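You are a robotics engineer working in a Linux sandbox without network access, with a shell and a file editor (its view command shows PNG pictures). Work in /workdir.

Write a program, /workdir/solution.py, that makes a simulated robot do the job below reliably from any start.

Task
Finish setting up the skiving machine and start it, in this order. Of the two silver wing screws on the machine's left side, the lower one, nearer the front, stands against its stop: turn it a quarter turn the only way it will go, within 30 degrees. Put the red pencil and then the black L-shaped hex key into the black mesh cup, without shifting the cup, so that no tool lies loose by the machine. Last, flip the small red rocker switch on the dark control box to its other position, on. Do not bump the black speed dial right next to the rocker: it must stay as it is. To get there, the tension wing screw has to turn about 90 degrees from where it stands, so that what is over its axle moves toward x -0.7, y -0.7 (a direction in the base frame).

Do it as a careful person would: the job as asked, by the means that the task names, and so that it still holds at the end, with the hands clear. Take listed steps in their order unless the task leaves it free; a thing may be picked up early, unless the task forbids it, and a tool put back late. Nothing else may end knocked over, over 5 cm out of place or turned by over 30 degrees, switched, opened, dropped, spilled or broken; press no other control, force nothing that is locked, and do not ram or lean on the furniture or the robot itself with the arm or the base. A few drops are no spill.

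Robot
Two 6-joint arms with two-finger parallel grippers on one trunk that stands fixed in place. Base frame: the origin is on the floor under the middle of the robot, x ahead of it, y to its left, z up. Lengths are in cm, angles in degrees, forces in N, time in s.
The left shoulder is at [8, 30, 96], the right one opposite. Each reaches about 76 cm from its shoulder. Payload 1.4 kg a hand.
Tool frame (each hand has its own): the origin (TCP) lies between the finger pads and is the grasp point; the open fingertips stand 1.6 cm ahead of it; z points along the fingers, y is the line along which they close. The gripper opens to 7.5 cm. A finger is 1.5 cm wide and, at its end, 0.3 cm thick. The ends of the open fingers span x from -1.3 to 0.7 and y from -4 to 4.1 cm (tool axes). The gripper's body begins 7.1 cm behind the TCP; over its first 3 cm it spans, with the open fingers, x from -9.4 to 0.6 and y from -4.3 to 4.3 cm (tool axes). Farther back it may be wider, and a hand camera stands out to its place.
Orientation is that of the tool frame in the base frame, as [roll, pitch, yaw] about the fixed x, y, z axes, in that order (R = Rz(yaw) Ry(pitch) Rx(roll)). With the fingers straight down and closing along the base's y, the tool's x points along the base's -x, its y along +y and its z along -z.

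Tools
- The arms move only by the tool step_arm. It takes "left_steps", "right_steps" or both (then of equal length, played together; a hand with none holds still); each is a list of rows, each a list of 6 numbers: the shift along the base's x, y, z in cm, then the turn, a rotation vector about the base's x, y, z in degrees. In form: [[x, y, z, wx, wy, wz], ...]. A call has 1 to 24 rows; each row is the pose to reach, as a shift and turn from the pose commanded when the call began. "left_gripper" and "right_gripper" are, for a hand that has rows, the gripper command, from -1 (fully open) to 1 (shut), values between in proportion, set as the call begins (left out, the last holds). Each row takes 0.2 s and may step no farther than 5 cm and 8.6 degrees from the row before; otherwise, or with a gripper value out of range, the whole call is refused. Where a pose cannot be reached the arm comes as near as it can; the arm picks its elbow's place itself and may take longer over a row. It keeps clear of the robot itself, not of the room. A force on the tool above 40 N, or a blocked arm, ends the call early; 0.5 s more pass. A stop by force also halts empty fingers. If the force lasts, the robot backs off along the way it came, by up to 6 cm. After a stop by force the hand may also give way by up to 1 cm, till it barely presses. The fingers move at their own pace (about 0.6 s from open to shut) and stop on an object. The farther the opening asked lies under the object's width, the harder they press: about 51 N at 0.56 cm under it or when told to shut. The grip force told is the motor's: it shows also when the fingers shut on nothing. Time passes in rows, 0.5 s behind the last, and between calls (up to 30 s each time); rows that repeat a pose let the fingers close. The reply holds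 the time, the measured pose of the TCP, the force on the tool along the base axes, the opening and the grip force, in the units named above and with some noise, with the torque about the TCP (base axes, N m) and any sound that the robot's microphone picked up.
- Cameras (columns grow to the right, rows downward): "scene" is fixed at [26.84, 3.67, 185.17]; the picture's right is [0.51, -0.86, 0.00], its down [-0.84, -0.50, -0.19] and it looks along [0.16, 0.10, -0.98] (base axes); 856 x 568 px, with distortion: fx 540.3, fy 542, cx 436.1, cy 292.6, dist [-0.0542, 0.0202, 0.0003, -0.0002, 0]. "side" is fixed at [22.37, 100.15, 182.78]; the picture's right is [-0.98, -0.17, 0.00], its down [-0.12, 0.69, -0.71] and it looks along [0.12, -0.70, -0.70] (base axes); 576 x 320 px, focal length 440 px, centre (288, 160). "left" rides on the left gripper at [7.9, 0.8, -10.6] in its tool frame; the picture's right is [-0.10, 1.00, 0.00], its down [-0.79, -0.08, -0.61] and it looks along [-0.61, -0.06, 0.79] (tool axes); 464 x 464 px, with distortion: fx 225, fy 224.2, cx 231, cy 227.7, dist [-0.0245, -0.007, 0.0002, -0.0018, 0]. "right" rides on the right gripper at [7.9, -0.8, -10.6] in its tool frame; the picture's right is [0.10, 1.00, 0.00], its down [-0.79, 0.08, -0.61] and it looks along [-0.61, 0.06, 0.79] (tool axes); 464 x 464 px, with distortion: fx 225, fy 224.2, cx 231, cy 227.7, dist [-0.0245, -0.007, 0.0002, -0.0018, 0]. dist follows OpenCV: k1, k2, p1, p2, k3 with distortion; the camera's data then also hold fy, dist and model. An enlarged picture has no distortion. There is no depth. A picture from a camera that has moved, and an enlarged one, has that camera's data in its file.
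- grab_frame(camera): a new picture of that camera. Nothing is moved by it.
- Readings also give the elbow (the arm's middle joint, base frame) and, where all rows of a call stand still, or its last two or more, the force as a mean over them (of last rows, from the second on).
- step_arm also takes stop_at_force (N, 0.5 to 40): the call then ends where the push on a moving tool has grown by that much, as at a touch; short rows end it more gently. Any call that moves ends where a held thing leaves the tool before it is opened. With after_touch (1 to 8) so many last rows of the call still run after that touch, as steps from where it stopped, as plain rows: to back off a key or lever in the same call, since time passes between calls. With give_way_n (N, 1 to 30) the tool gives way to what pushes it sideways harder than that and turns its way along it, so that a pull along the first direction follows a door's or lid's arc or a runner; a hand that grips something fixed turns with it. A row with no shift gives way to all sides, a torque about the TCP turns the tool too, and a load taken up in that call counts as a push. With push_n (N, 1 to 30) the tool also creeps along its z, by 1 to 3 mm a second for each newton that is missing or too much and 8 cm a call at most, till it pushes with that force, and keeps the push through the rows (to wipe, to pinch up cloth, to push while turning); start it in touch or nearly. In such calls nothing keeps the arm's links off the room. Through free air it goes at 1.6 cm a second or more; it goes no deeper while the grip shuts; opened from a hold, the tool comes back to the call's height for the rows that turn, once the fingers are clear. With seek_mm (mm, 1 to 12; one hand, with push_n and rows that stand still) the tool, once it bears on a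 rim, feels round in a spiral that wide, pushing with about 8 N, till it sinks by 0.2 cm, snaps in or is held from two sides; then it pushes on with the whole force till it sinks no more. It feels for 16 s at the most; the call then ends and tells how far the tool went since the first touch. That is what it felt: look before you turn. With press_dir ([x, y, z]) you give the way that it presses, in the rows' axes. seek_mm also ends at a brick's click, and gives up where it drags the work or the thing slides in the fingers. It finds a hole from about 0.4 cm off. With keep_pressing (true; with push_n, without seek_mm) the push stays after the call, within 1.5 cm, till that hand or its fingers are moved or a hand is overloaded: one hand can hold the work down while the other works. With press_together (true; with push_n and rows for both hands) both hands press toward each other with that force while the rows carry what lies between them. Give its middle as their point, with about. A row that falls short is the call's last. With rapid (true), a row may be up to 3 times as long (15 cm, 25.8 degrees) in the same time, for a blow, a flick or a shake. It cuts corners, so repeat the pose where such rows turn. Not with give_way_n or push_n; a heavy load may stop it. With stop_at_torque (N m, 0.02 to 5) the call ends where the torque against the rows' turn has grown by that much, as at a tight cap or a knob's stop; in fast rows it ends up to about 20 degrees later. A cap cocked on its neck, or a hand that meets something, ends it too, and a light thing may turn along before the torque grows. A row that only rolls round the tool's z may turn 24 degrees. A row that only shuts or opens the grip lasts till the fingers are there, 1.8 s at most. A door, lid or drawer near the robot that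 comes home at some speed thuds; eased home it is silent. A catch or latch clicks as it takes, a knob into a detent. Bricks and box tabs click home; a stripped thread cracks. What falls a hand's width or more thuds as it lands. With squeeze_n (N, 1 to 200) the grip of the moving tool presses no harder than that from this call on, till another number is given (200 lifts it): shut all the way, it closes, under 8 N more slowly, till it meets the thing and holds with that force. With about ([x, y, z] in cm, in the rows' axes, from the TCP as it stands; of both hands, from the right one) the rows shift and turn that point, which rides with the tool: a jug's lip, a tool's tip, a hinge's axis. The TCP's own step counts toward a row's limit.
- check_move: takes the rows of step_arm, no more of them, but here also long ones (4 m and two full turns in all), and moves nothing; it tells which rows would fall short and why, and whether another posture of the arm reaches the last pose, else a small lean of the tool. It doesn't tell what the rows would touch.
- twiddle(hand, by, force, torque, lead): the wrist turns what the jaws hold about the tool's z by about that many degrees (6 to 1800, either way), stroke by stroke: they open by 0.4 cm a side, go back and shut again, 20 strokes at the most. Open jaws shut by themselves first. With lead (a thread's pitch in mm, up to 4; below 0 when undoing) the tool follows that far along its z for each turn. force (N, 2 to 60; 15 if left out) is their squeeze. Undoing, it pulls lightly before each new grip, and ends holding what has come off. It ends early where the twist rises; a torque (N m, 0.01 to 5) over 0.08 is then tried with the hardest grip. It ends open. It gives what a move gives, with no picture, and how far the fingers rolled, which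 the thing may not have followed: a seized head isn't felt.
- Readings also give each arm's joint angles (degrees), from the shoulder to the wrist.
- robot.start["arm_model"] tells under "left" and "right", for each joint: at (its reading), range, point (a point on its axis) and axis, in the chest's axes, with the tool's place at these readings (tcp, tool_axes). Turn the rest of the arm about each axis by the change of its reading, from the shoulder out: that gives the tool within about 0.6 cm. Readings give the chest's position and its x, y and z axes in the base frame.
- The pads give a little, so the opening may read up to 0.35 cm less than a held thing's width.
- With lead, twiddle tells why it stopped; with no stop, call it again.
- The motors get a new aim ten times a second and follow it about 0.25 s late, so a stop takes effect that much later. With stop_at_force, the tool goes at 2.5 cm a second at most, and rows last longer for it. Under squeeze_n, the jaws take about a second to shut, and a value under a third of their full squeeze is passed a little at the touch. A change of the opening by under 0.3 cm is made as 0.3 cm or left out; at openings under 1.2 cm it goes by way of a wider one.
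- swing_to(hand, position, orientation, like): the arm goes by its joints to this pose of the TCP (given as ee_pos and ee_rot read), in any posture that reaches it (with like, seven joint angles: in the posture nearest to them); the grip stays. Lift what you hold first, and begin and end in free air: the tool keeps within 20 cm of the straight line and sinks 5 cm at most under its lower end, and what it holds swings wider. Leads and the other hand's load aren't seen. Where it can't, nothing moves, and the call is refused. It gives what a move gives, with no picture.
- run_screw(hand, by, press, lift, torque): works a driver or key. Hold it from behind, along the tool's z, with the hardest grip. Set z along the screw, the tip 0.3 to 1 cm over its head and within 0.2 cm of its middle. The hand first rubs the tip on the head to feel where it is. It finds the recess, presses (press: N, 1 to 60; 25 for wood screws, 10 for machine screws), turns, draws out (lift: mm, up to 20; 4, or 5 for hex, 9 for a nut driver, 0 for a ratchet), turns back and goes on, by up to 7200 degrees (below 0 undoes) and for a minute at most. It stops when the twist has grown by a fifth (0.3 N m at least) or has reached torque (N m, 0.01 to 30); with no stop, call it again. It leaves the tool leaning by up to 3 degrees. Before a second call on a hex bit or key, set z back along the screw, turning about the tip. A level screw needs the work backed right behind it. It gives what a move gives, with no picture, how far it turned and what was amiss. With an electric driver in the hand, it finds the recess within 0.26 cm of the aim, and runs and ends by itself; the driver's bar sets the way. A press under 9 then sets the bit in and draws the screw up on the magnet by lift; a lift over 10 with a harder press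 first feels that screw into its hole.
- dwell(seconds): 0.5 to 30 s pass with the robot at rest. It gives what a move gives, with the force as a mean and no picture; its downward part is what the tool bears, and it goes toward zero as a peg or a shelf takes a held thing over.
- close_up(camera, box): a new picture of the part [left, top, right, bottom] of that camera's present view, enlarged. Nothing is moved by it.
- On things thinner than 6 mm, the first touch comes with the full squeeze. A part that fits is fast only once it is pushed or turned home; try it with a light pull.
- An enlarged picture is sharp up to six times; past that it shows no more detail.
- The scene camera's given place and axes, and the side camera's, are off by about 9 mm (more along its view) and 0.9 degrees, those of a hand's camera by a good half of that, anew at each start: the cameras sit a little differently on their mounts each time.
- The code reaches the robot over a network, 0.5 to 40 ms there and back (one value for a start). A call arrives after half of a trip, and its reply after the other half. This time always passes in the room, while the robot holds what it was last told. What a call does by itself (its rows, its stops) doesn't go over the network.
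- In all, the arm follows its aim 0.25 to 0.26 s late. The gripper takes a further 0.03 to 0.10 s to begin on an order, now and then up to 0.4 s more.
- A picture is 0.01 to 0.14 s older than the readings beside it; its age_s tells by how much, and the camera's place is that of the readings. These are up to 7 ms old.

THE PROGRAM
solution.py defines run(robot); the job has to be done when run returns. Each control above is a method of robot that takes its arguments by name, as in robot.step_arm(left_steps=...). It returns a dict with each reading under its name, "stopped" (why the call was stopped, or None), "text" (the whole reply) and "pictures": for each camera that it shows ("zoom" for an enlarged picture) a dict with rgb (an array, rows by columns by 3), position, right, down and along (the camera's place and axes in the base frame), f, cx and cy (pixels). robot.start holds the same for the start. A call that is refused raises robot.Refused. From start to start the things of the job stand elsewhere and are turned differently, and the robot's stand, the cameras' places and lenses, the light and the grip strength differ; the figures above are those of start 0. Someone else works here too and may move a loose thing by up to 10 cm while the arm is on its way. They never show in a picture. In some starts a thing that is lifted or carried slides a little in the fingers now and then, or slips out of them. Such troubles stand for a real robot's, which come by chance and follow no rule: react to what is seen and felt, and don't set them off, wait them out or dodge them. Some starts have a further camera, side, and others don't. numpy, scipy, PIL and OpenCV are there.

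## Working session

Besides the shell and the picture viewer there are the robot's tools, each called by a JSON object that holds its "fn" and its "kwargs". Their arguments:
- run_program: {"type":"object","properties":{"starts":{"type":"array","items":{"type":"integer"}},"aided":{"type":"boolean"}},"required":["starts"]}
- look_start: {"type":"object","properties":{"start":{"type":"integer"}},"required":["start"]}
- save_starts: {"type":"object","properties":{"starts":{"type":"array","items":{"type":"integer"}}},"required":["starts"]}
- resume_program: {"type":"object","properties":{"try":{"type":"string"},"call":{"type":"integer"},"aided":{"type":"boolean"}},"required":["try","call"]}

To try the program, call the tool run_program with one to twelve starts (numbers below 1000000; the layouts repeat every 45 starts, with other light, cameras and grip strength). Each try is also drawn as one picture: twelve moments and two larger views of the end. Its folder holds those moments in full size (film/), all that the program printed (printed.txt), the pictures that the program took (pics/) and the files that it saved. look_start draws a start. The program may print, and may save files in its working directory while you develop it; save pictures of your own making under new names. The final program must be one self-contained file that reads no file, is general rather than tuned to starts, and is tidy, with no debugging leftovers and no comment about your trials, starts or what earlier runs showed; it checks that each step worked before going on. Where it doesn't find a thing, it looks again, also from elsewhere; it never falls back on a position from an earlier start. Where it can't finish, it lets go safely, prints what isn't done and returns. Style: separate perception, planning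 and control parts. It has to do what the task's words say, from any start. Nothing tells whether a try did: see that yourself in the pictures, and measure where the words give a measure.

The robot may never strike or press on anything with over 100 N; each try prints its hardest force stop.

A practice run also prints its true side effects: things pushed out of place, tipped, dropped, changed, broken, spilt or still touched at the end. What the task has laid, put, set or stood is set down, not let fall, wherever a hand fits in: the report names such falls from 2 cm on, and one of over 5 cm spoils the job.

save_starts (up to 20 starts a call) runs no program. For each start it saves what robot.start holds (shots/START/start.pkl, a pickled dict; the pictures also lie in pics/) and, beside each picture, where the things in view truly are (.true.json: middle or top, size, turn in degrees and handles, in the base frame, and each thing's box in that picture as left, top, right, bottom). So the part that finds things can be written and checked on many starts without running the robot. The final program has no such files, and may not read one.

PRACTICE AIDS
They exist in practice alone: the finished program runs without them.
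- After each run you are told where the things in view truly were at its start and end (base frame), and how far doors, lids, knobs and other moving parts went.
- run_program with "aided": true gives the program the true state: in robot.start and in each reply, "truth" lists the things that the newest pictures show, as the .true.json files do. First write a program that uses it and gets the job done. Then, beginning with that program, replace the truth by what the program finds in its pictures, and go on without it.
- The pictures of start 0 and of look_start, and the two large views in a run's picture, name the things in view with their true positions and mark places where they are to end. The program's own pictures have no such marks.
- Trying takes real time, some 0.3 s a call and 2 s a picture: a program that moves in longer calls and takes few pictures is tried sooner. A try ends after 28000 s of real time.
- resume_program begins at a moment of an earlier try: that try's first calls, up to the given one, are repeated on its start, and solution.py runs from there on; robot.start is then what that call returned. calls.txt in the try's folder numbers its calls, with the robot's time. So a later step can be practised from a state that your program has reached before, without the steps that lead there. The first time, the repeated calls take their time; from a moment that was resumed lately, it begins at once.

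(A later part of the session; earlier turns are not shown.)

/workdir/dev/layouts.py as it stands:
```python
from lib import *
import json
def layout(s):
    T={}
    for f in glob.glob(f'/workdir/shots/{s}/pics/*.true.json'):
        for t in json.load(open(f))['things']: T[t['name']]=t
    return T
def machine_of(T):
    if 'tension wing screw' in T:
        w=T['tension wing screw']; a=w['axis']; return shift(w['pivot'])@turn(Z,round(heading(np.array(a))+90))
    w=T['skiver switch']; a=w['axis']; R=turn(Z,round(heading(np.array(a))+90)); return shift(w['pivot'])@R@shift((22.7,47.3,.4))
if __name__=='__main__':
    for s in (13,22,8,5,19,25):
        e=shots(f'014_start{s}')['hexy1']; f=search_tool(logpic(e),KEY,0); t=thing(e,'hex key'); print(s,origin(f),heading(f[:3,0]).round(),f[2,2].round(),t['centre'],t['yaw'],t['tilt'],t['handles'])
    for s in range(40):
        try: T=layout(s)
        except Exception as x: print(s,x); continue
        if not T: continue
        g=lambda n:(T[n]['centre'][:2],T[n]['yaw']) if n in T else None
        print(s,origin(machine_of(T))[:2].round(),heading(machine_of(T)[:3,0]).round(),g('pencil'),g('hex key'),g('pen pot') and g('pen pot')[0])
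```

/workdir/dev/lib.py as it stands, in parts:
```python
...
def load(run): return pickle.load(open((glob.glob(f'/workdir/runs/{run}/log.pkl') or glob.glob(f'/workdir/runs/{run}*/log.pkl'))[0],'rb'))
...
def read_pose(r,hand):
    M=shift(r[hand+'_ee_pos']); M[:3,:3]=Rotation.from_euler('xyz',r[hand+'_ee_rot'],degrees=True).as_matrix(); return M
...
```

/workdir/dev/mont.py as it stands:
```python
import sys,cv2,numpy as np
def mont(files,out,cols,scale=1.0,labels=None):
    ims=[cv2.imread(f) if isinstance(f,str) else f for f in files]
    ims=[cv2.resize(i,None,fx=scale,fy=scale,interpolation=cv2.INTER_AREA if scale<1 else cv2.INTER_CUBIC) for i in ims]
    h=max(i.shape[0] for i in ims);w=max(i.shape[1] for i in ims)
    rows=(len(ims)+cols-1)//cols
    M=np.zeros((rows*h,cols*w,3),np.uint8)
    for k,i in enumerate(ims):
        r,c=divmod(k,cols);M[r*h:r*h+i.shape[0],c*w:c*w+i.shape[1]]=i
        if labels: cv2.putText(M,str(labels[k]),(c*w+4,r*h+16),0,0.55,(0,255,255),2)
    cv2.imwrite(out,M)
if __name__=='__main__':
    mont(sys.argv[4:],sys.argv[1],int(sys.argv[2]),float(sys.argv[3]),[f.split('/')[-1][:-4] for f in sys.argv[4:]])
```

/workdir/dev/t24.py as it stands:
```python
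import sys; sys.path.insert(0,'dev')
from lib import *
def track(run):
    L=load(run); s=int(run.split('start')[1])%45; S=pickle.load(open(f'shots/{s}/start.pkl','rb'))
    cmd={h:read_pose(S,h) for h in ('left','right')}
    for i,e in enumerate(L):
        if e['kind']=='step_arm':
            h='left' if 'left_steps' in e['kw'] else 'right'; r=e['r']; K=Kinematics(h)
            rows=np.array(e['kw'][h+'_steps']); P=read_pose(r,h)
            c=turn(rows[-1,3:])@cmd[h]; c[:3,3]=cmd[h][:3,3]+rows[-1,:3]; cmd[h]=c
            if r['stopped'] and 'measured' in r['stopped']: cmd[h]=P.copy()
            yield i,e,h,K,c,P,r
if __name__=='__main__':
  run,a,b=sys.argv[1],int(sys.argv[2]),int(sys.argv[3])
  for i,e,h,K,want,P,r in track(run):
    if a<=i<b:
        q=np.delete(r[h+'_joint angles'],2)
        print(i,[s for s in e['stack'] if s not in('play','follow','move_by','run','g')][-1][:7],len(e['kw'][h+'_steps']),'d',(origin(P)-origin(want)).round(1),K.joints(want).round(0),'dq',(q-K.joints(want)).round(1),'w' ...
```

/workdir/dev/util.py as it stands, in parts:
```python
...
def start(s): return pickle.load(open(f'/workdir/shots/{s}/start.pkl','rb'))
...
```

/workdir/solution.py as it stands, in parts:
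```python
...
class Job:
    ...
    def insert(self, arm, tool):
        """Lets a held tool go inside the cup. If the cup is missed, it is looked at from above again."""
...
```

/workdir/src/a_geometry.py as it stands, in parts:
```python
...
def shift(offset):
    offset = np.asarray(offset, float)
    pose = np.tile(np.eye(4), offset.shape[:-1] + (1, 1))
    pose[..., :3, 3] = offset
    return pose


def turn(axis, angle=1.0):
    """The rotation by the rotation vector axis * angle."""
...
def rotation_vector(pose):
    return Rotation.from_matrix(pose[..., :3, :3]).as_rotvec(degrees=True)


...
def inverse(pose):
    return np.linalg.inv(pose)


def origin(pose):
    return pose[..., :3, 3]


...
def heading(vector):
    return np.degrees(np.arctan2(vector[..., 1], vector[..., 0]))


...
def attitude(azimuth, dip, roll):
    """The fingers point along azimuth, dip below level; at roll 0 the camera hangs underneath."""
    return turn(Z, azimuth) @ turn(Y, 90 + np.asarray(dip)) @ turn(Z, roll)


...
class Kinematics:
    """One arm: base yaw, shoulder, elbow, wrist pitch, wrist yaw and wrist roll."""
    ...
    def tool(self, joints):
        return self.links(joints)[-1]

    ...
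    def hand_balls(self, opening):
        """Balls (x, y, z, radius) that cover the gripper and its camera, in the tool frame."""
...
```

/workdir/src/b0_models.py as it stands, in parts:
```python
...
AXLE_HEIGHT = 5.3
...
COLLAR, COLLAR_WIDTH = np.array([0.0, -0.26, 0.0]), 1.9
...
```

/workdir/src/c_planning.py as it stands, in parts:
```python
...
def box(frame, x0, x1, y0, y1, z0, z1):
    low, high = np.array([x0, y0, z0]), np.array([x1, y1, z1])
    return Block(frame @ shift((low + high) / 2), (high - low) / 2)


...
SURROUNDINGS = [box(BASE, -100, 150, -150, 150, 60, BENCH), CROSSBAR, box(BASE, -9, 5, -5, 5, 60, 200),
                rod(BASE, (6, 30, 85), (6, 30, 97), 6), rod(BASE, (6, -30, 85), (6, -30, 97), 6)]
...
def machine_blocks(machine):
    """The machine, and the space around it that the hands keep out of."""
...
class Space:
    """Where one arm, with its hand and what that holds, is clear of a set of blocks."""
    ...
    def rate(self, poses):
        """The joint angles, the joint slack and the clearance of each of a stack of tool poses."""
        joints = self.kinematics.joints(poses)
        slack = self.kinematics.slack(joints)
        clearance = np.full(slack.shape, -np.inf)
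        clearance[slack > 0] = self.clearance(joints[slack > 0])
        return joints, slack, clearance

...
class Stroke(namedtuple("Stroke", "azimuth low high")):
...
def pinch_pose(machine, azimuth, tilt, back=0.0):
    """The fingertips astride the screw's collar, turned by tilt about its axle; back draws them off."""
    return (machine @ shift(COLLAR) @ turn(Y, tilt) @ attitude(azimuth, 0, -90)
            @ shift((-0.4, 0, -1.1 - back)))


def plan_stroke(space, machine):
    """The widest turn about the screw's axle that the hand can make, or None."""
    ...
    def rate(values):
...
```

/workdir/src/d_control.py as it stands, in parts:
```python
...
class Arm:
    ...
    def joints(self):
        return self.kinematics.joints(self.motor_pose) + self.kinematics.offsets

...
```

View /workdir/runs/019_start19/film/03_79s.png

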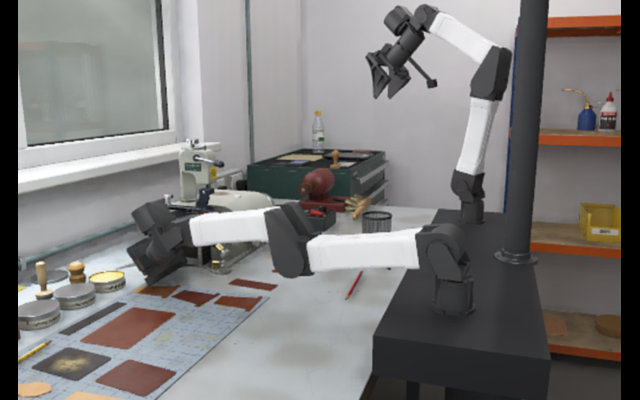

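```bash
cd /workdir && python3 - <<'EOF'
import sys; sys.path.insert(0,'/workdir/dev')
from lib import *
L=load('019_start19')
rows=np.array(L[38]['kw']['left_steps'])
open('solution.py','w').write(f'''
import numpy as np
from scipy.spatial.transform import Rotation as R
rows=np.array({rows.tolist()})
def show(tag,r): print(tag,r['t'],r['left_ee_pos'],r['left_joint angles'],r['left_force'],(r['stopped'] or '')[:30])
def run(robot):
    show('s',robot.start)
    robot.grab_frame(camera='left')
    last=np.zeros(6)
    for k in (2,4,6,9):
        row=rows[k]; d=np.concatenate([row[:3]-last[:3],(R.from_rotvec(row[3:],degrees=True)*R.from_rotvec(last[3:],degrees=True).inv()).as_rotvec(degrees=True)]); last=row
        r=robot.step_arm(left_steps=[(d*f).tolist() for f in (.15,.5,.85,1,1)]); show(k,r)
        r=robot.dwell(seconds=0.5); show('  d',r)
    robot.grab_frame(camera='left')
    for k in range(4): r=robot.dwell(seconds=0.5); show('  d',r)
''')
EOF
```

```text
(no output)
```

{"fn": "resume_program", "kwargs": {"try": "019_start19", "call": 38, "aided": true}}

```text
start 19: the program ran to its end; ended at 91 s after 14 calls; force stops 1, the hardest at 40 N; side effects: tension screw is still touched; picture: runs/020_start19/film.png
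truly, at the start (base frame, cm): tension wing screw middle [75.9, 9.5, 83.3], turned to -180.0 degrees (shut -180.0, open 180.0); pencil middle [29.1, 6.0, 78.4], turned 93.0 degrees; pen pot middle [30.6, -22.3, 82.9], turned -29.0 degrees; hex key middle [21.4, -10.8, 78.2], turned 40.0 degrees; skiver switch middle [53.2, -37.3, 83.1], turned to 9.0 degrees (shut 9.0, open -9.0); speed dial middle [53.0, -42.4, 83.4], turned to -45.0 degrees (shut -45.0, open 45.0); brown leather middle [46.4, 22.8, 78.4], turned to -0.0 degrees (shut 0.0, open 80.0); tan leather pocket middle [49.5, 23.0, 78.4], turned -86.0 degrees; chestnut leather offcut middle [51.4, -25.0, 78.1], turned -140.0 degrees; brown leather middle [52.5, 23.2, 78.4], turned to -0.0 degrees (shut 0.0, open 80.0); brown leather middle [56.5, 23.9, 78.4], turned to -0.0 degrees (shut 0.0, open 80.0); chestnut leather pocket middle [59.5, 23.5, 78.4], turned -97.0 degrees; chestnut trial strip middle [51.0, 12.5, 78.1], turned -94.0 degrees; brown leather middle [62.5, 23.1, 78.4], turned to -0.0 degrees (shut 0.0, open 80.0); gridded work mat middle [59.5, 43.5, 78.1], turned -90.0 degrees; spindle feed knob middle [60.8, -15.5, 80.8], turned to 0.0 degrees (shut -180.0, open 180.0)
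truly, at the end (base frame, cm): tension wing screw middle [75.9, 9.5, 83.3], turned to -179.9 degrees (shut -180.0, open 180.0); pencil middle [29.1, 6.0, 78.4], turned 93.0 degrees; pen pot middle [30.6, -22.3, 82.9], turned -29.0 degrees; hex key middle [21.4, -10.8, 78.2], turned 40.0 degrees; skiver switch middle [53.2, -37.3, 83.1], turned to 9.0 degrees (shut 9.0, open -9.0); speed dial middle [53.0, -42.4, 83.4], turned to -45.0 degrees (shut -45.0, open 45.0); rear wing screw middle [81.8, 6.4, 87.3], turned to -0.0 degrees (shut -180.0, open 180.0); brown leather middle [68.4, 2.0, 90.4], turned to -0.5 degrees (shut 0.0, open 80.0); tan leather pocket middle [65.7, 2.0, 89.2], turned -90.0 degrees; brown leather middle [72.4, 23.5, 78.4], turned to 0.0 degrees (shut 0.0, open 80.0); edge guide middle [76.7, 0.5, 91.8], slid to 0.0 (shut 0.0, open 0.5); roller tilt knob middle [60.9, 7.3, 82.9], turned to 0.0 degrees (shut -180.0, open 180.0); roller height knob middle [61.2, 7.3, 80.1], turned to 0.0 degrees (shut -180.0, open 180.0); skived tan pocket middle [69.5, 23.0, 78.4], turned 99.0 degrees; emery roller middle [69.8, -1.5, 88.7], turned to 0.0 degrees (shut 0.0, open 360.0); brown leather middle [66.5, 22.5, 78.4], turned to 0.0 degrees (shut 0.0, open 80.0)
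truly, parts that move: tension wing screw turns from -180 (shut) to 180 (open) degrees: -180 at the start, -180 to -179.8 on the way, -179.9 at the end; skiver switch turns from 9 (shut) to -9 (open) degrees: 9 at the start, 9 to 9 on the way, 9 at the end; speed dial turns from -45 (shut) to 45 (open) degrees: -45 at the start, -45 to -45 on the way, -45 at the end; brown leather turns from 0 (shut) to 80 (open) degrees: -0 at the start, -0 to -0 on the way, -0 at the end; brown leather turns from 0 (shut) to 80 (open) degrees: -0 at the start, -0 to -0 on the way, -0 at the end; brown leather turns from 0 (shut) to 80 (open) degrees: -0 at the start, -0 to -0 on the way, -0 at the end; brown leather turns from 0 (shut) to 80 (open) degrees: -0 at the start, -0 to -0 on the way, -0 at the end; spindle feed knob turns from -180 (shut) to 180 (open) degrees: 0 at the start, 0 to 0 on the way, 0 at the end
s 76.1 [73.94, 11.07, 85.95] [4.8, 80.9, 0.0, 44.6, -20.1, 54.7, 89.5] [-15.0, 2.0, 4.9] 
2 77.7 [73.98, 11.07, 86.07] [4.8, 80.7, 0.0, 41.9, -13.2, 54.7, 90.1] [-16.9, 1.3, 4.2] 
  d 78.7 [74.02, 11.06, 86.16] [4.8, 80.7, 0.0, 41.7, -13.1, 54.7, 90.1] [-10.4, 1.8, 3.6] 
4 80.4 [74.28, 11.02, 86.13] [4.8, 82.7, 0.0, 34.9, -4.4, 54.6, 90.7] [9.4, -0.4, -1.2] 
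  d 81.4 [74.26, 11.02, 86.07] [4.8, 82.7, 0.0, 34.9, -4.4, 54.6, 90.7] [3.2, -0.5, 0.7] 
6 82.9 [74.47, 11.01, 86.61] [4.7, 84.7, 0.0, 28.2, 2.4, 54.4, 91.0] [-14.1, 1.6, 2.1] 
  d 83.9 [74.27, 11.03, 85.96] [4.7, 84.7, 0.0, 28.9, 3.0, 54.4, 91.0] [-19.5, 1.3, 4.1] 
9 85.7 [73.89, 11.07, 84.49] [4.7, 85.6, 0.0, 28.8, 4.6, 54.4, 91.1] [10.1, 0.0, -3.5] stopped in row 5 (left hand): 
  d 86.7 [74.11, 11.07, 84.98] [4.7, 85.8, 0.0, 28.2, 3.9, 54.4, 91.1] [14.2, -1.8, -4.7] 
  d 87.7 [74.1, 11.07, 84.98] [4.7, 85.8, 0.0, 28.3, 3.8, 54.4, 91.1] [14.0, -2.4, -3.2] 
  d 88.7 [74.1, 11.07, 84.98] [4.7, 85.7, 0.0, 28.3, 3.8, 54.4, 91.1] [14.1, -0.9, -5.1] 
  d 89.7 [74.1, 11.07, 84.98] [4.7, 85.7, 0.0, 28.3, 3.8, 54.4, 91.1] [14.1, -1.2, -4.4] 
  d 90.7 [74.1, 11.07, 84.98] [4.7, 85.7, 0.0, 28.3, 3.8, 54.4, 91.1] [13.7, -1.2, -4.3]
```

```bash
cd /workdir && python3 - <<'EOF'
import pickle
S=pickle.load(open('shots/19/start.pkl','rb'))
for j in S['arm_model']['left']['joints'] if 'joints' in S['arm_model']['left'] else S['arm_model']['left'].items(): print(j)
EOF
cat > dev/g1.py <<'EOF'
def run(robot):
    np.set_printoptions(precision=1,suppress=True,linewidth=200)
    K=Kinematics('left')
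    def show(tag,r,q): print(tag,r['t'],r['left_ee_pos'],'dq',np.delete(r['left_joint angles'],2)-q,r['left_force'],(r['stopped'] or '')[:30])
    def goto(q):
        P=K.tool(q); return robot.swing_to(hand='left',position=origin(P).tolist(),orientation=Rotation.from_matrix(P[:3,:3]).as_euler('xyz',degrees=True).tolist(),like=np.insert(q,2,0).tolist())
    q=np.array([2,60,50,-20,52,89.]); r=goto(q); show('swing',r,q); print(r['text'][-300:])
    q=np.array([2,70,38,0,52,89.]); r=goto(q); show('swing',r,q)
    for e in (34,32,30,28,26,24,22):
        q2=q.copy(); q2[2]=e; q2[1]=q[1]+(q[2]-e)/2; q2[3]=q[3]+(q[2]-e)/2
        P=K.tool(q); W=K.tool(q+np.outer([.15,.5,.85,1,1],q2-q))
        r=robot.step_arm(left_steps=np.hstack([origin(W)-origin(P),rotation_vector(W@inverse(P))]).tolist()); q=q2; show(e,r,q)
        for k in range(2): r=robot.dwell(seconds=0.5); show('   ',r,q)
        if r['stopped']: break
EOF
cat src/a_geometry.py dev/g1.py > solution.py
```

```text
('at', [0.28, 26.75, 0.0, 93.2, 59.76, 90.48, -0.16])
('range', [[-148.0, 173.0], [-88.0, 118.0], [0.0, 0.0], [2.0, 175.0], [-88.0, 88.0], [2.0, 178.0], [-118.0, 118.0]])
('point', [[6.0, 30.0, -4.09], [8.0, 29.99, 0.0], [8.0, 29.99, 0.0], [19.88, 29.93, 23.57], [44.11, 29.81, 16.54], [48.09, 29.79, 9.16], [44.16, 29.84, 5.61]])
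('axis', [[0.0, 0.0, -1.0], [0.0049, 1.0, 0.0], [0.0, 0.0, 0.0], [0.0049, 1.0, 0.0], [0.0049, 1.0, 0.0], [1.0, -0.0049, 0.005], [-0.005, -0.0084, 1.0]])
('slides', [False, False, False, False, False, False, False])
('tcp', [39.83, 29.98, -7.51])
('tool_axes', [[-1.0, 0.0077, -0.005], [0.0077, 0.9999, 0.0084], [0.005, 0.0084, -1.0]])
```

{"fn": "resume_program", "kwargs": {"try": "019_start19", "call": 32, "aided": true}}

```text
start 19: the program ran to its end; ended at 96 s after 23 calls; force stops 1, the hardest at 40 N; side effects: none; picture: runs/021_start19/film.png
truly, at the start (base frame, cm): tension wing screw middle [75.9, 9.5, 83.3], turned to -180.0 degrees (shut -180.0, open 180.0); pencil middle [29.1, 6.0, 78.4], turned 93.0 degrees; pen pot middle [30.6, -22.3, 82.9], turned -29.0 degrees; hex key middle [21.4, -10.8, 78.2], turned 40.0 degrees; skiver switch middle [53.2, -37.3, 83.1], turned to 9.0 degrees (shut 9.0, open -9.0); speed dial middle [53.0, -42.4, 83.4], turned to -45.0 degrees (shut -45.0, open 45.0); brown leather middle [46.4, 22.8, 78.4], turned to -0.0 degrees (shut 0.0, open 80.0); tan leather pocket middle [49.5, 23.0, 78.4], turned -86.0 degrees; chestnut leather offcut middle [51.4, -25.0, 78.1], turned -140.0 degrees; brown leather middle [52.5, 23.2, 78.4], turned to -0.0 degrees (shut 0.0, open 80.0); brown leather middle [56.5, 23.9, 78.4], turned to -0.0 degrees (shut 0.0, open 80.0); chestnut leather pocket middle [59.5, 23.5, 78.4], turned -97.0 degrees; chestnut trial strip middle [51.0, 12.5, 78.1], turned -94.0 degrees; brown leather middle [62.5, 23.1, 78.4], turned to -0.0 degrees (shut 0.0, open 80.0); gridded work mat middle [59.5, 43.5, 78.1], turned -90.0 degrees; spindle feed knob middle [60.8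, -15.5, 80.8], turned to 0.0 degrees (shut -180.0, open 180.0)
truly, at the end (base frame, cm): tension wing screw middle [75.9, 9.5, 83.3], turned to -180.0 degrees (shut -180.0, open 180.0); pencil middle [29.1, 6.0, 78.4], turned 93.0 degrees; pen pot middle [30.6, -22.3, 82.9], turned -29.0 degrees; hex key middle [21.4, -10.8, 78.2], turned 40.0 degrees; skiver switch middle [53.2, -37.3, 83.1], turned to 9.0 degrees (shut 9.0, open -9.0); speed dial middle [53.0, -42.4, 83.4], turned to -45.0 degrees (shut -45.0, open 45.0); rear wing screw middle [81.8, 6.4, 87.3], turned to -0.0 degrees (shut -180.0, open 180.0); edge guide middle [76.7, 0.5, 91.8], slid to 0.0 (shut 0.0, open 0.5); brown leather middle [68.4, 2.0, 90.4], turned to -0.5 degrees (shut 0.0, open 80.0); guide clamp screw middle [80.4, 0.5, 93.9], turned to 0.0 degrees (shut 0.0, open 120.0); tan leather pocket middle [65.7, 2.0, 89.2], turned -90.0 degrees; presser foot middle [71.1, -2.3, 95.3], slid to 0.06 (shut 0.0, open 0.8); emery roller middle [69.8, -1.5, 88.7], turned to 0.0 degrees (shut 0.0, open 360.0); brown leather middle [62.9, 2.0, 87.9], turned to 0.6 degrees (shut 0.0, open 80.0); brown leather middle [72.4, 23.5, 78.4], turned to 0.0 degrees (shut 0.0, open 80.0); foot lift lever middle [67.3, 0.7, 103.7], turned to -0.0 degrees (shut 0.0, open 60.0)
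truly, parts that move: tension wing screw turns from -180 (shut) to 180 (open) degrees: -180 at the start, -180 to -180 on the way, -180 at the end; skiver switch turns from 9 (shut) to -9 (open) degrees: 9 at the start, 9 to 9 on the way, 9 at the end; speed dial turns from -45 (shut) to 45 (open) degrees: -45 at the start, -45 to -45 on the way, -45 at the end; brown leather turns from 0 (shut) to 80 (open) degrees: -0 at the start, -0 to -0 on the way, -0 at the end; brown leather turns from 0 (shut) to 80 (open) degrees: -0 at the start, -0 to -0 on the way, -0 at the end; brown leather turns from 0 (shut) to 80 (open) degrees: -0 at the start, -0 to -0 on the way, -0 at the end; brown leather turns from 0 (shut) to 80 (open) degrees: -0 at the start, -0 to -0 on the way, -0 at the end; spindle feed knob turns from -180 (shut) to 180 (open) degrees: 0 at the start, 0 to 0 on the way, 0 at the end
swing 70.2 [73.14, 13.77, 107.52] dq [ 0.2 -0.5 -0.6 -0.6  0.2  0.1] [-0.9, -0.5, -0.8] 
.3, -0.5]
right_wrist_torque: [0.01, -0.04, -0.03]
right_grip_width: 7.49
right_grip_force: 0.1
right_joint angles: [-19.8, -9.8, 0.0, 68.1, 77.8, 90.4, 0.1]
right_elbow: [3.69, -29.22, 122.0]
chest position: [-0.03, 0.01, 96.02]
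chest axes: [[1.0, 0.0, 0.0001], [0.0, 1.0, 0.0], [-0.0001, 0.0, 1.0]]
swing 71.1 [74.1, 13.69, 97.56] dq [ 0.2 -1.1  2.3 -1.3  0.1  0. ] [-15.5, 0.3, -1.6] 
34 72.6 [74.63, 13.68, 98.23] dq [ 0.2 -0.9  0.9 -0.9  0.2  0. ] [-12.9, -0.1, -1.1] 
    73.6 [74.63, 13.69, 98.24] dq [ 0.2 -0.9  0.9 -0.9  0.2  0. ] [-12.2, 0.0, 0.2] 
    74.6 [74.63, 13.69, 98.24] dq [ 0.2 -0.9  0.9 -0.9  0.2  0. ] [-11.8, 0.4, 0.2] 
32 76.1 [74.83, 13.79, 98.33] dq [ 0.1 -0.9  0.7 -0.9  0.2  0. ] [-10.3, 0.2, 0.3] 
    77.1 [74.83, 13.79, 98.33] dq [ 0.1 -0.9  0.7 -0.9  0.2  0. ] [-10.9, -0.1, -0.5] 
    78.2 [74.83, 13.8, 98.34] dq [ 0.1 -0.9  0.7 -0.9  0.2  0. ] [-11.8, 0.2, -0.6] 
30 79.7 [74.89, 13.78, 98.32] dq [ 0.1 -1.4  1.9 -1.4  0.2  0. ] [-16.5, 0.2, 0.3] 
    80.7 [74.89, 13.79, 98.35] dq [ 0.1 -1.5  1.9 -1.4  0.2  0. ] [-10.0, -0.2, 0.6] 
    81.7 [74.89, 13.8, 98.35] dq [ 0.1 -1.4  1.9 -1.4  0.2  0. ] [-10.3, 0.3, -0.4] 
28 83.2 [75.06, 13.79, 98.17] dq [ 0.1 -1.   1.1 -0.9  0.1  0. ] [-14.1, -1.1, -0.2] 
    84.2 [75.07, 13.79, 98.21] dq [ 0.1 -1.   1.1 -0.9  0.1  0. ] [-12.8, 0.1, -0.1] 
    85.2 [75.07, 13.8, 98.22] dq [ 0.1 -1.   1.1 -0.9  0.1  0. ] [-13.7, 0.6, -0.2] 
26 86.8 [75.13, 13.8, 98.33] dq [ 0.1 -1.7  2.5 -2.   0.1  0. ] [-9.6, 0.5, -0.1] 
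    87.8 [75.13, 13.8, 98.33] dq [ 0.1 -1.7  2.5 -2.   0.1  0. ] [-8.9, -0.3, -0.7] 
    88.8 [75.14, 13.81, 98.34] dq [ 0.1 -1.7  2.5 -2.   0.1  0. ] [-9.6, -0.4, 0.1] 
24 90.3 [74.82, 13.81, 93.65] dq [ 0.1  0.5  4.6 -0.2  0.2 -0.1] [7.8, -0.8, -3.4] stopped in row 5 (left hand): 
    91.3 [74.98, 13.75, 93.93] dq [ 0.1  0.9  3.8 -0.6  0.1  0. ] [14.0, -0.4, -1.5] 
    92.3 [74.98, 13.75, 93.94] dq [ 0.1  0.8  3.8 -0.6  0.1  0. ] [12.9, -0.6, -2.3] 
22 93.9 [75.02, 13.79, 94.97] dq [ 0.1 -1.   6.  -2.1  0.1  0. ] [-4.0, 0.0, -1.1] 
    94.9 [75.02, 13.79, 95.0] dq [ 0.1 -1.   6.  -2.1  0.1  0. ] [-3.8, 0.9, -1.7] 
    95.9 [75.03, 13.79, 95.01] dq [ 0.1 -1.   5.9 -2.1  0.1  0. ] [-3.1, -0.2, -1.2]
```

```bash
cd /workdir && cat > dev/t25.py <<'EOF'
import sys; sys.path.insert(0,'dev')
from layouts import *
from t24 import track
st={}
for s in range(40):
    try: M=machine_of(layout(s))
    except Exception as x: continue
    st.setdefault((*origin(M)[:2].round(),heading(M[:3,0]).round()),[M,[]])[1].append(s)
K=Kinematics('left')
for key,(M,ss) in sorted(st.items()):
    out=[]
    for lim in (22,26,30,32,34):
        K.LOWEST=np.array([-148,-88,lim,-88,2,-118])
        sp=Space(K,K.hand_balls(4.6),SURROUNDINGS+machine_blocks(M)+[box(M,-100,-20,-100,5,-AXLE_HEIGHT,4.7)])
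        r=plan_stroke(sp,M); out.append(r and (int(r.azimuth),int(r.low),int(r.high),round(float(sp.rate(pinch_pose(M,r.azimuth,np.arange(r.low,r.high+1)))[2].min()),1)))
    print(np.array(key),ss,out)
import os
for run in sorted(os.listdir('runs')):
    if not os.path.exists(f'runs/{run}/log.pkl'): continue
    try:
        v=[(r[h+'_joint angles'][3],round(K.joints(w)[2]),h[0],bool(r['stopped'])) for i,e,h,K,w,P,r in track(run)]
        v=[x for x in v if x[0]<32]
        if v: print(run,sorted(v)[:4])
    except Exception as x: print(run,'x',str(x)[:40])
EOF
python3 dev/t25.py
```

```text
[43. 64. 45.] [11] [(-33, 27, 65, 1.2), (-33, 27, 65, 1.2), (-33, 27, 65, 1.2), (-33, 27, 65, 1.2), (-33, 27, 65, 1.2)]
[43. 71. 45.] [22] [(-33, 27, 65, 1.2), (-33, 27, 65, 1.2), (-33, 27, 65, 1.2), (-33, 27, 65, 1.2), (-33, 27, 65, 1.2)]
[47. 61. 45.] [21, 33] [(-33, 27, 65, 1.2), (-33, 27, 65, 1.2), (-33, 27, 65, 1.2), (-33, 27, 65, 1.2), (-33, 27, 65, 1.2)]
[47. 68. 45.] [17] [(-33, 27, 65, 1.2), (-33, 27, 65, 1.2), (-33, 27, 65, 1.2), (-33, 27, 65, 1.2), (-33, 27, 65, 1.2)]
[50. 64. 45.] [14, 30, 31] [(-33, 27, 65, 1.2), (-33, 27, 65, 1.2), (-33, 27, 65, 1.2), (-33, 27, 65, 1.2), (-33, 27, 65, 1.2)]
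[57. 50. 45.] [0, 2, 16, 18, 25] [(-33, 27, 65, 1.2), (-33, 27, 65, 1.2), (-33, 27, 65, 1.2), (-33, 27, 65, 1.2), (-33, 27, 65, 1.2)]
[57. 57. 45.] [5, 32, 37] [(-33, 27, 65, 1.2), (-33, 27, 65, 1.2), (-33, 27, 65, 1.2), (-33, 27, 65, 1.2), (-33, 27, 65, 1.2)]
[76. 10.  0.] [8, 13, 15, 19, 23, 39] [(-30, 16, 34, 0.9), (-30, 16, 33, 0.9), (-30, 16, 32, 0.9), (-30, 16, 31, 0.9), (-30, 16, 30, 0.9)]
[76. 15.  0.] [1, 3, 4, 6, 7, 9, 10, 20, 24, 26, 27, 28, 29, 34, 35, 36, 38] [(-30, 16, 36, 0.9), (-30, 16, 35, 0.9), (-30, 16, 34, 0.9), (-30, 16, 33, 0.9), (-30, 16, 32, 0.9)]
009_start11 [(31.7, 33, 'l', False)]
010_start8 [(19.4, 23, 'l', False), (23.2, 22, 'l', False), (24.1, 24, 'l', False), (24.3, 25, 'l', False)]
011_start13 [(23.1, 24, 'l', False), (23.1, 24, 'l', False), (23.2, 24, 'l', False), (23.2, 24, 'l', False)]
011_start39 [(22.0, 24, 'l', False), (22.5, 24, 'l', False), (22.5, 24, 'l', False), (22.9, 24, 'l', False)]
012_start13 [(20.7, 86, 'l', False), (21.0, 86, 'l', False), (21.7, 86, 'l', False), (22.4, 86, 'l', False)]
014_start25 [(31.1, 33, 'r', False)]
016_start6 [(15.9, 94, 'r', False), (15.9, 94, 'r', False), (16.0, 94, 'r', False), (16.1, 94, 'r', False)]
018_start0 [(30.4, 33, 'r', False), (31.8, 50, 'l', False)]
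018_start19 [(25.1, 48, 'r', False)]
018_start22 [(31.9, 32, 'r', False)]
019_start0 [(25.7, 36, 'r', False)]
019_start13 [(23.5, 26, 'l', False), (23.5, 26, 'l', False), (24.0, 26, 'l', False), (24.0, 26, 'l', False)]
019_start19 [(24.1, 25, 'l', True), (25.0, 24, 'l', False), (27.1, 40, 'l', True), (27.8, 37, 'l', False)]
019_start7 [(22.7, 25, 'l', False), (22.7, 25, 'l', False), (23.8, 25, 'l', False), (24.4, 25, 'l', False)]
```

```bash
cd /workdir && cat > dev/t26.py <<'EOF'
import sys,os; sys.path.insert(0,'dev')
from lib import *
for run in sorted(os.listdir('runs')):
    if not os.path.exists(f'runs/{run}/log.pkl') or run<'010': continue
    L=load(run); out={}
    for e in L:
        if 'tool' in e and e.get('read'):
            h=e['kw']['camera']; K=Kinematics(h); out[h]=(K.joints(e['tool'])-K.joints(read_pose(e['read'],h))).round(1)
    print(run,*[f'{h[0]} {v}' for h,v in out.items()])
EOF
python3 dev/t26.py
```

```text
010_start8
011_start13
011_start16
011_start22
011_start39
012_start13
013_start0
013_start1
013_start14
013_start7
014_start13 l [ 0.6 -0.  -0.6 -2.7 -0.8 -3.2] r [-0.4  0.1 -0.7 -0.7  1.5 -1. ]
014_start19 l [ 0.1 -0.3  1.7  2.   4.1  2.6] r [ 0.7  0.3 -0.7  0.7 -0.1 -0.3]
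014_start22 l [-0.8  1.  -0.1  2.5 -3.6  2.3] r [ 0.8 -0.7  1.5 -0.5  1.3  0.7]
014_start25 l [-0.5  0.1 -0.5 -0.9 -0.6  0.3] r [-0.1  0.4 -0.7 -1.8  0.  -0.3]
014_start5 l [ 0.5 -0.7  0.4  1.9  1.2  0.2] r [ 1.5  0.8 -0.6  1.4  4.2 -4.7]
014_start8 l [-0.4  0.7 -0.8  0.2  0.6  0.5] r [ 1.7 -0.3 -0.1 -3.2  3.8  0.8]
015_start3 l [-0.   0.9 -1.7  0.4  1.1  0.2] r [ 0.7  0.3 -0.8 -1.2  1.2 -1.3]
016_start3 l [-0.1  0.7 -1.3  0.2  1.   0.2] r [ 0.7  0.2 -0.6 -1.3  1.1 -1.3]
016_start6 l [ 1.4 -0.2 -0.2 -2.8 -0.4  1.5] r [-2.1  0.7 -0.9  2.6  0.1  1.5]
017_start6
018_start0 l [-1.5  1.  -1.2 -1.   1.4  0.1] r [ 1.4 -0.3  0.3 -6.6 -0.7 -1.5]
018_start19 l [-0.3 -0.2  1.2  2.7  4.2  2.6] r [ 1.2  0.3 -0.9  0.9  0.  -0.2]
018_start22 l [-1.   0.3  0.9  2.1 -3.5  2.4] r [ 0.6 -0.6  0.7  0.2  0.9  0.3]
018_start6 l [ 1.4  0.  -0.8 -2.5 -0.5  1.4] r [-2.   0.6 -0.4  2.2  0.2  1.5]
019_start0 l [-1.7  0.1 -0.8 -0.6  0.9 -0. ] r [ 1.7 -1.2  1.  -6.6 -0.4 -1.3]
019_start13 l [ 0.6  0.1 -0.8 -2.8 -1.1 -3.1] r [-0.6 -0.  -0.7 -0.6  1.5 -1.1]
019_start19 l [ 0.1  0.8 -2.5  5.3  3.4  2.4]
019_start7 l [ 0.6  0.4 -1.   1.5  3.8  1.2] r [ 0.4 -0.1 -0.9  0.3  0.7  0.8]
```

```bash
cd /workdir && cat > dev/t25.py <<'EOF'
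import sys; sys.path.insert(0,'dev')
import lib
from layouts import *
st={}
for s in range(40):
    try: M=machine_of(layout(s))
    except Exception as x: continue
    st.setdefault((*origin(M)[:2].round(),heading(M[:3,0]).round()),[M,[]])[1].append(s)
K=Kinematics('left')
for key,(M0,ss) in sorted(st.items())[-3:]:
  for dx in ((0,) if key[0]<70 else (-1,0,1,1.8)):
   M=shift((dx,0,0))@M0
   for x in (.4,.1):
    lib.pinch_pose=lambda machine,azimuth,tilt,back=0.:(machine @ shift(COLLAR) @ turn(Y, tilt) @ attitude(azimuth, 0, -90)@ shift((-x, 0, -1.1 - back)))
    out=[]
    for lim in (22,28,31,33):
        K.LOWEST=np.array([-148,-88,lim,-88,2,-118])
        sp=Space(K,K.hand_balls(4.6),SURROUNDINGS+machine_blocks(M)+[box(M,-100,-20,-100,5,-AXLE_HEIGHT,4.7)])
        r=plan_stroke(sp,M); out.append(r and (int(r.azimuth),int(r.low),int(r.high),round(float(sp.rate(lib.pinch_pose(M,r.azimuth,np.arange(r.low,r.high+1)))[2].min()),1)))
    print(np.array(key),dx,x,out)
EOF
python3 dev/t25.py; grep -h plan_stroke runs/019_start{13,7}/trace.txt | cut -c1-80; grep -l plan_handling dev/t*.py
```

```text
[57. 57. 45.] 0 0.4 [(-33, 27, 65, 1.2), (-33, 27, 65, 1.2), (-33, 27, 65, 1.2), (-33, 27, 65, 1.2)]
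[57. 57. 45.] 0 0.1 [(-34, 15, 65, 0.8), (-34, 15, 65, 0.8), (-34, 15, 65, 0.8), (-34, 15, 65, 0.8)]
[76. 10.  0.] -1 0.4 [(-33, 14, 37, 0.8), (-30, 16, 38, 0.9), (-30, 16, 37, 0.9), (-30, 16, 36, 0.9)]
[76. 10.  0.] -1 0.1 [(-32, 15, 38, 0.8), (-32, 15, 37, 0.8), (-32, 15, 36, 0.8), (-30, 16, 37, 0.8)]
[76. 10.  0.] 0 0.4 [(-30, 16, 34, 0.9), (-30, 16, 33, 0.9), (-30, 16, 32, 0.9), (-30, 16, 31, 0.9)]
[76. 10.  0.] 0 0.1 [(-30, 16, 35, 0.8), (-30, 16, 33, 0.8), (-30, 16, 32, 0.8), (-30, 16, 31, 0.8)]
[76. 10.  0.] 1 0.4 [(-30, 16, 28, 0.9), (-28, 16, 29, 0.6), (-29, 15, 26, 0.5), (-29, 15, 25, 0.5)]
[76. 10.  0.] 1 0.1 [(-30, 16, 29, 0.8), (-30, 15, 27, 0.6), (-29, 16, 27, 0.7), (-29, 16, 26, 0.7)]
[76. 10.  0.] 1.8 0.4 [(-27, 15, 26, 0.3), (-27, 15, 24, 0.3), (-27, 15, 22, 0.3), (-27, 15, 21, 0.3)]
[76. 10.  0.] 1.8 0.1 [(-28, 15, 26, 0.4), (-28, 15, 23, 0.4), (-28, 15, 21, 0.4), None]
[76. 15.  0.] -1 0.4 [(-33, 14, 38, 0.8), (-33, 14, 37, 0.8), (-33, 14, 36, 0.8), (-30, 16, 38, 0.9)]
[76. 15.  0.] -1 0.1 [(-30, 16, 41, 0.8), (-30, 16, 40, 0.8), (-30, 16, 39, 0.8), (-30, 16, 38, 0.8)]
[76. 15.  0.] 0 0.4 [(-30, 16, 36, 0.9), (-30, 16, 34, 0.9), (-30, 16, 33, 0.9), (-30, 16, 33, 0.9)]
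[76. 15.  0.] 0 0.1 [(-30, 16, 36, 0.8), (-30, 16, 35, 0.8), (-30, 16, 34, 0.8), (-30, 16, 33, 0.8)]
[76. 15.  0.] 1 0.4 [(-30, 16, 30, 0.9), (-30, 16, 29, 0.9), (-29, 17, 29, 0.9), (-29, 15, 28, 0.5)]
[76. 15.  0.] 1 0.1 [(-30, 16, 31, 0.8), (-30, 16, 29, 0.8), (-30, 16, 28, 0.8), (-30, 15, 27, 0.6)]
[76. 15.  0.] 1.8 0.4 [(-28, 16, 28, 0.6), (-28, 16, 26, 0.6), (-27, 15, 26, 0.3), (-27, 15, 25, 0.3)]
[76. 15.  0.] 1.8 0.1 [(-30, 15, 26, 0.6), (-28, 15, 27, 0.4), (-28, 15, 25, 0.4), (-28, 15, 24, 0.4)]
32   plan_stroke <[77.8  9.6 83.7] 0> = (-27 15 26) 
38   plan_stroke <[77.8  9.4 83.8] 0> = (-27 15 26) 
41   plan_stroke <[77.8  9.4 83.7] 0> = (-27 15 25) 
60   plan_stroke <[77.8  9.4 83.7] 0> = (-27 15 25) 
66   plan_stroke <[77.9  9.8 83.7] 1> = (-27 15 25) 
69   plan_stroke <[77.8  9.4 83.7] 0> = (-27 15 25) 
98   plan_stroke <[77.8  9.4 83.7] 0> = (-27 15 25) 
104   plan_stroke <[77.9  9.7 83.7] 0> = (-27 15 25) 
107   plan_stroke <[77.8  9.4 83.7] 0> = (-27 15 25) 
24   plan_stroke <[75.9 16.3 83.7] 1> = (-30 16 37) 
30   plan_stroke <[76.  16.4 83.9] 1> = (-30 16 37) 
33   plan_stroke <[75.9 16.1 83.9] 1> = (-30 16 37) 
```

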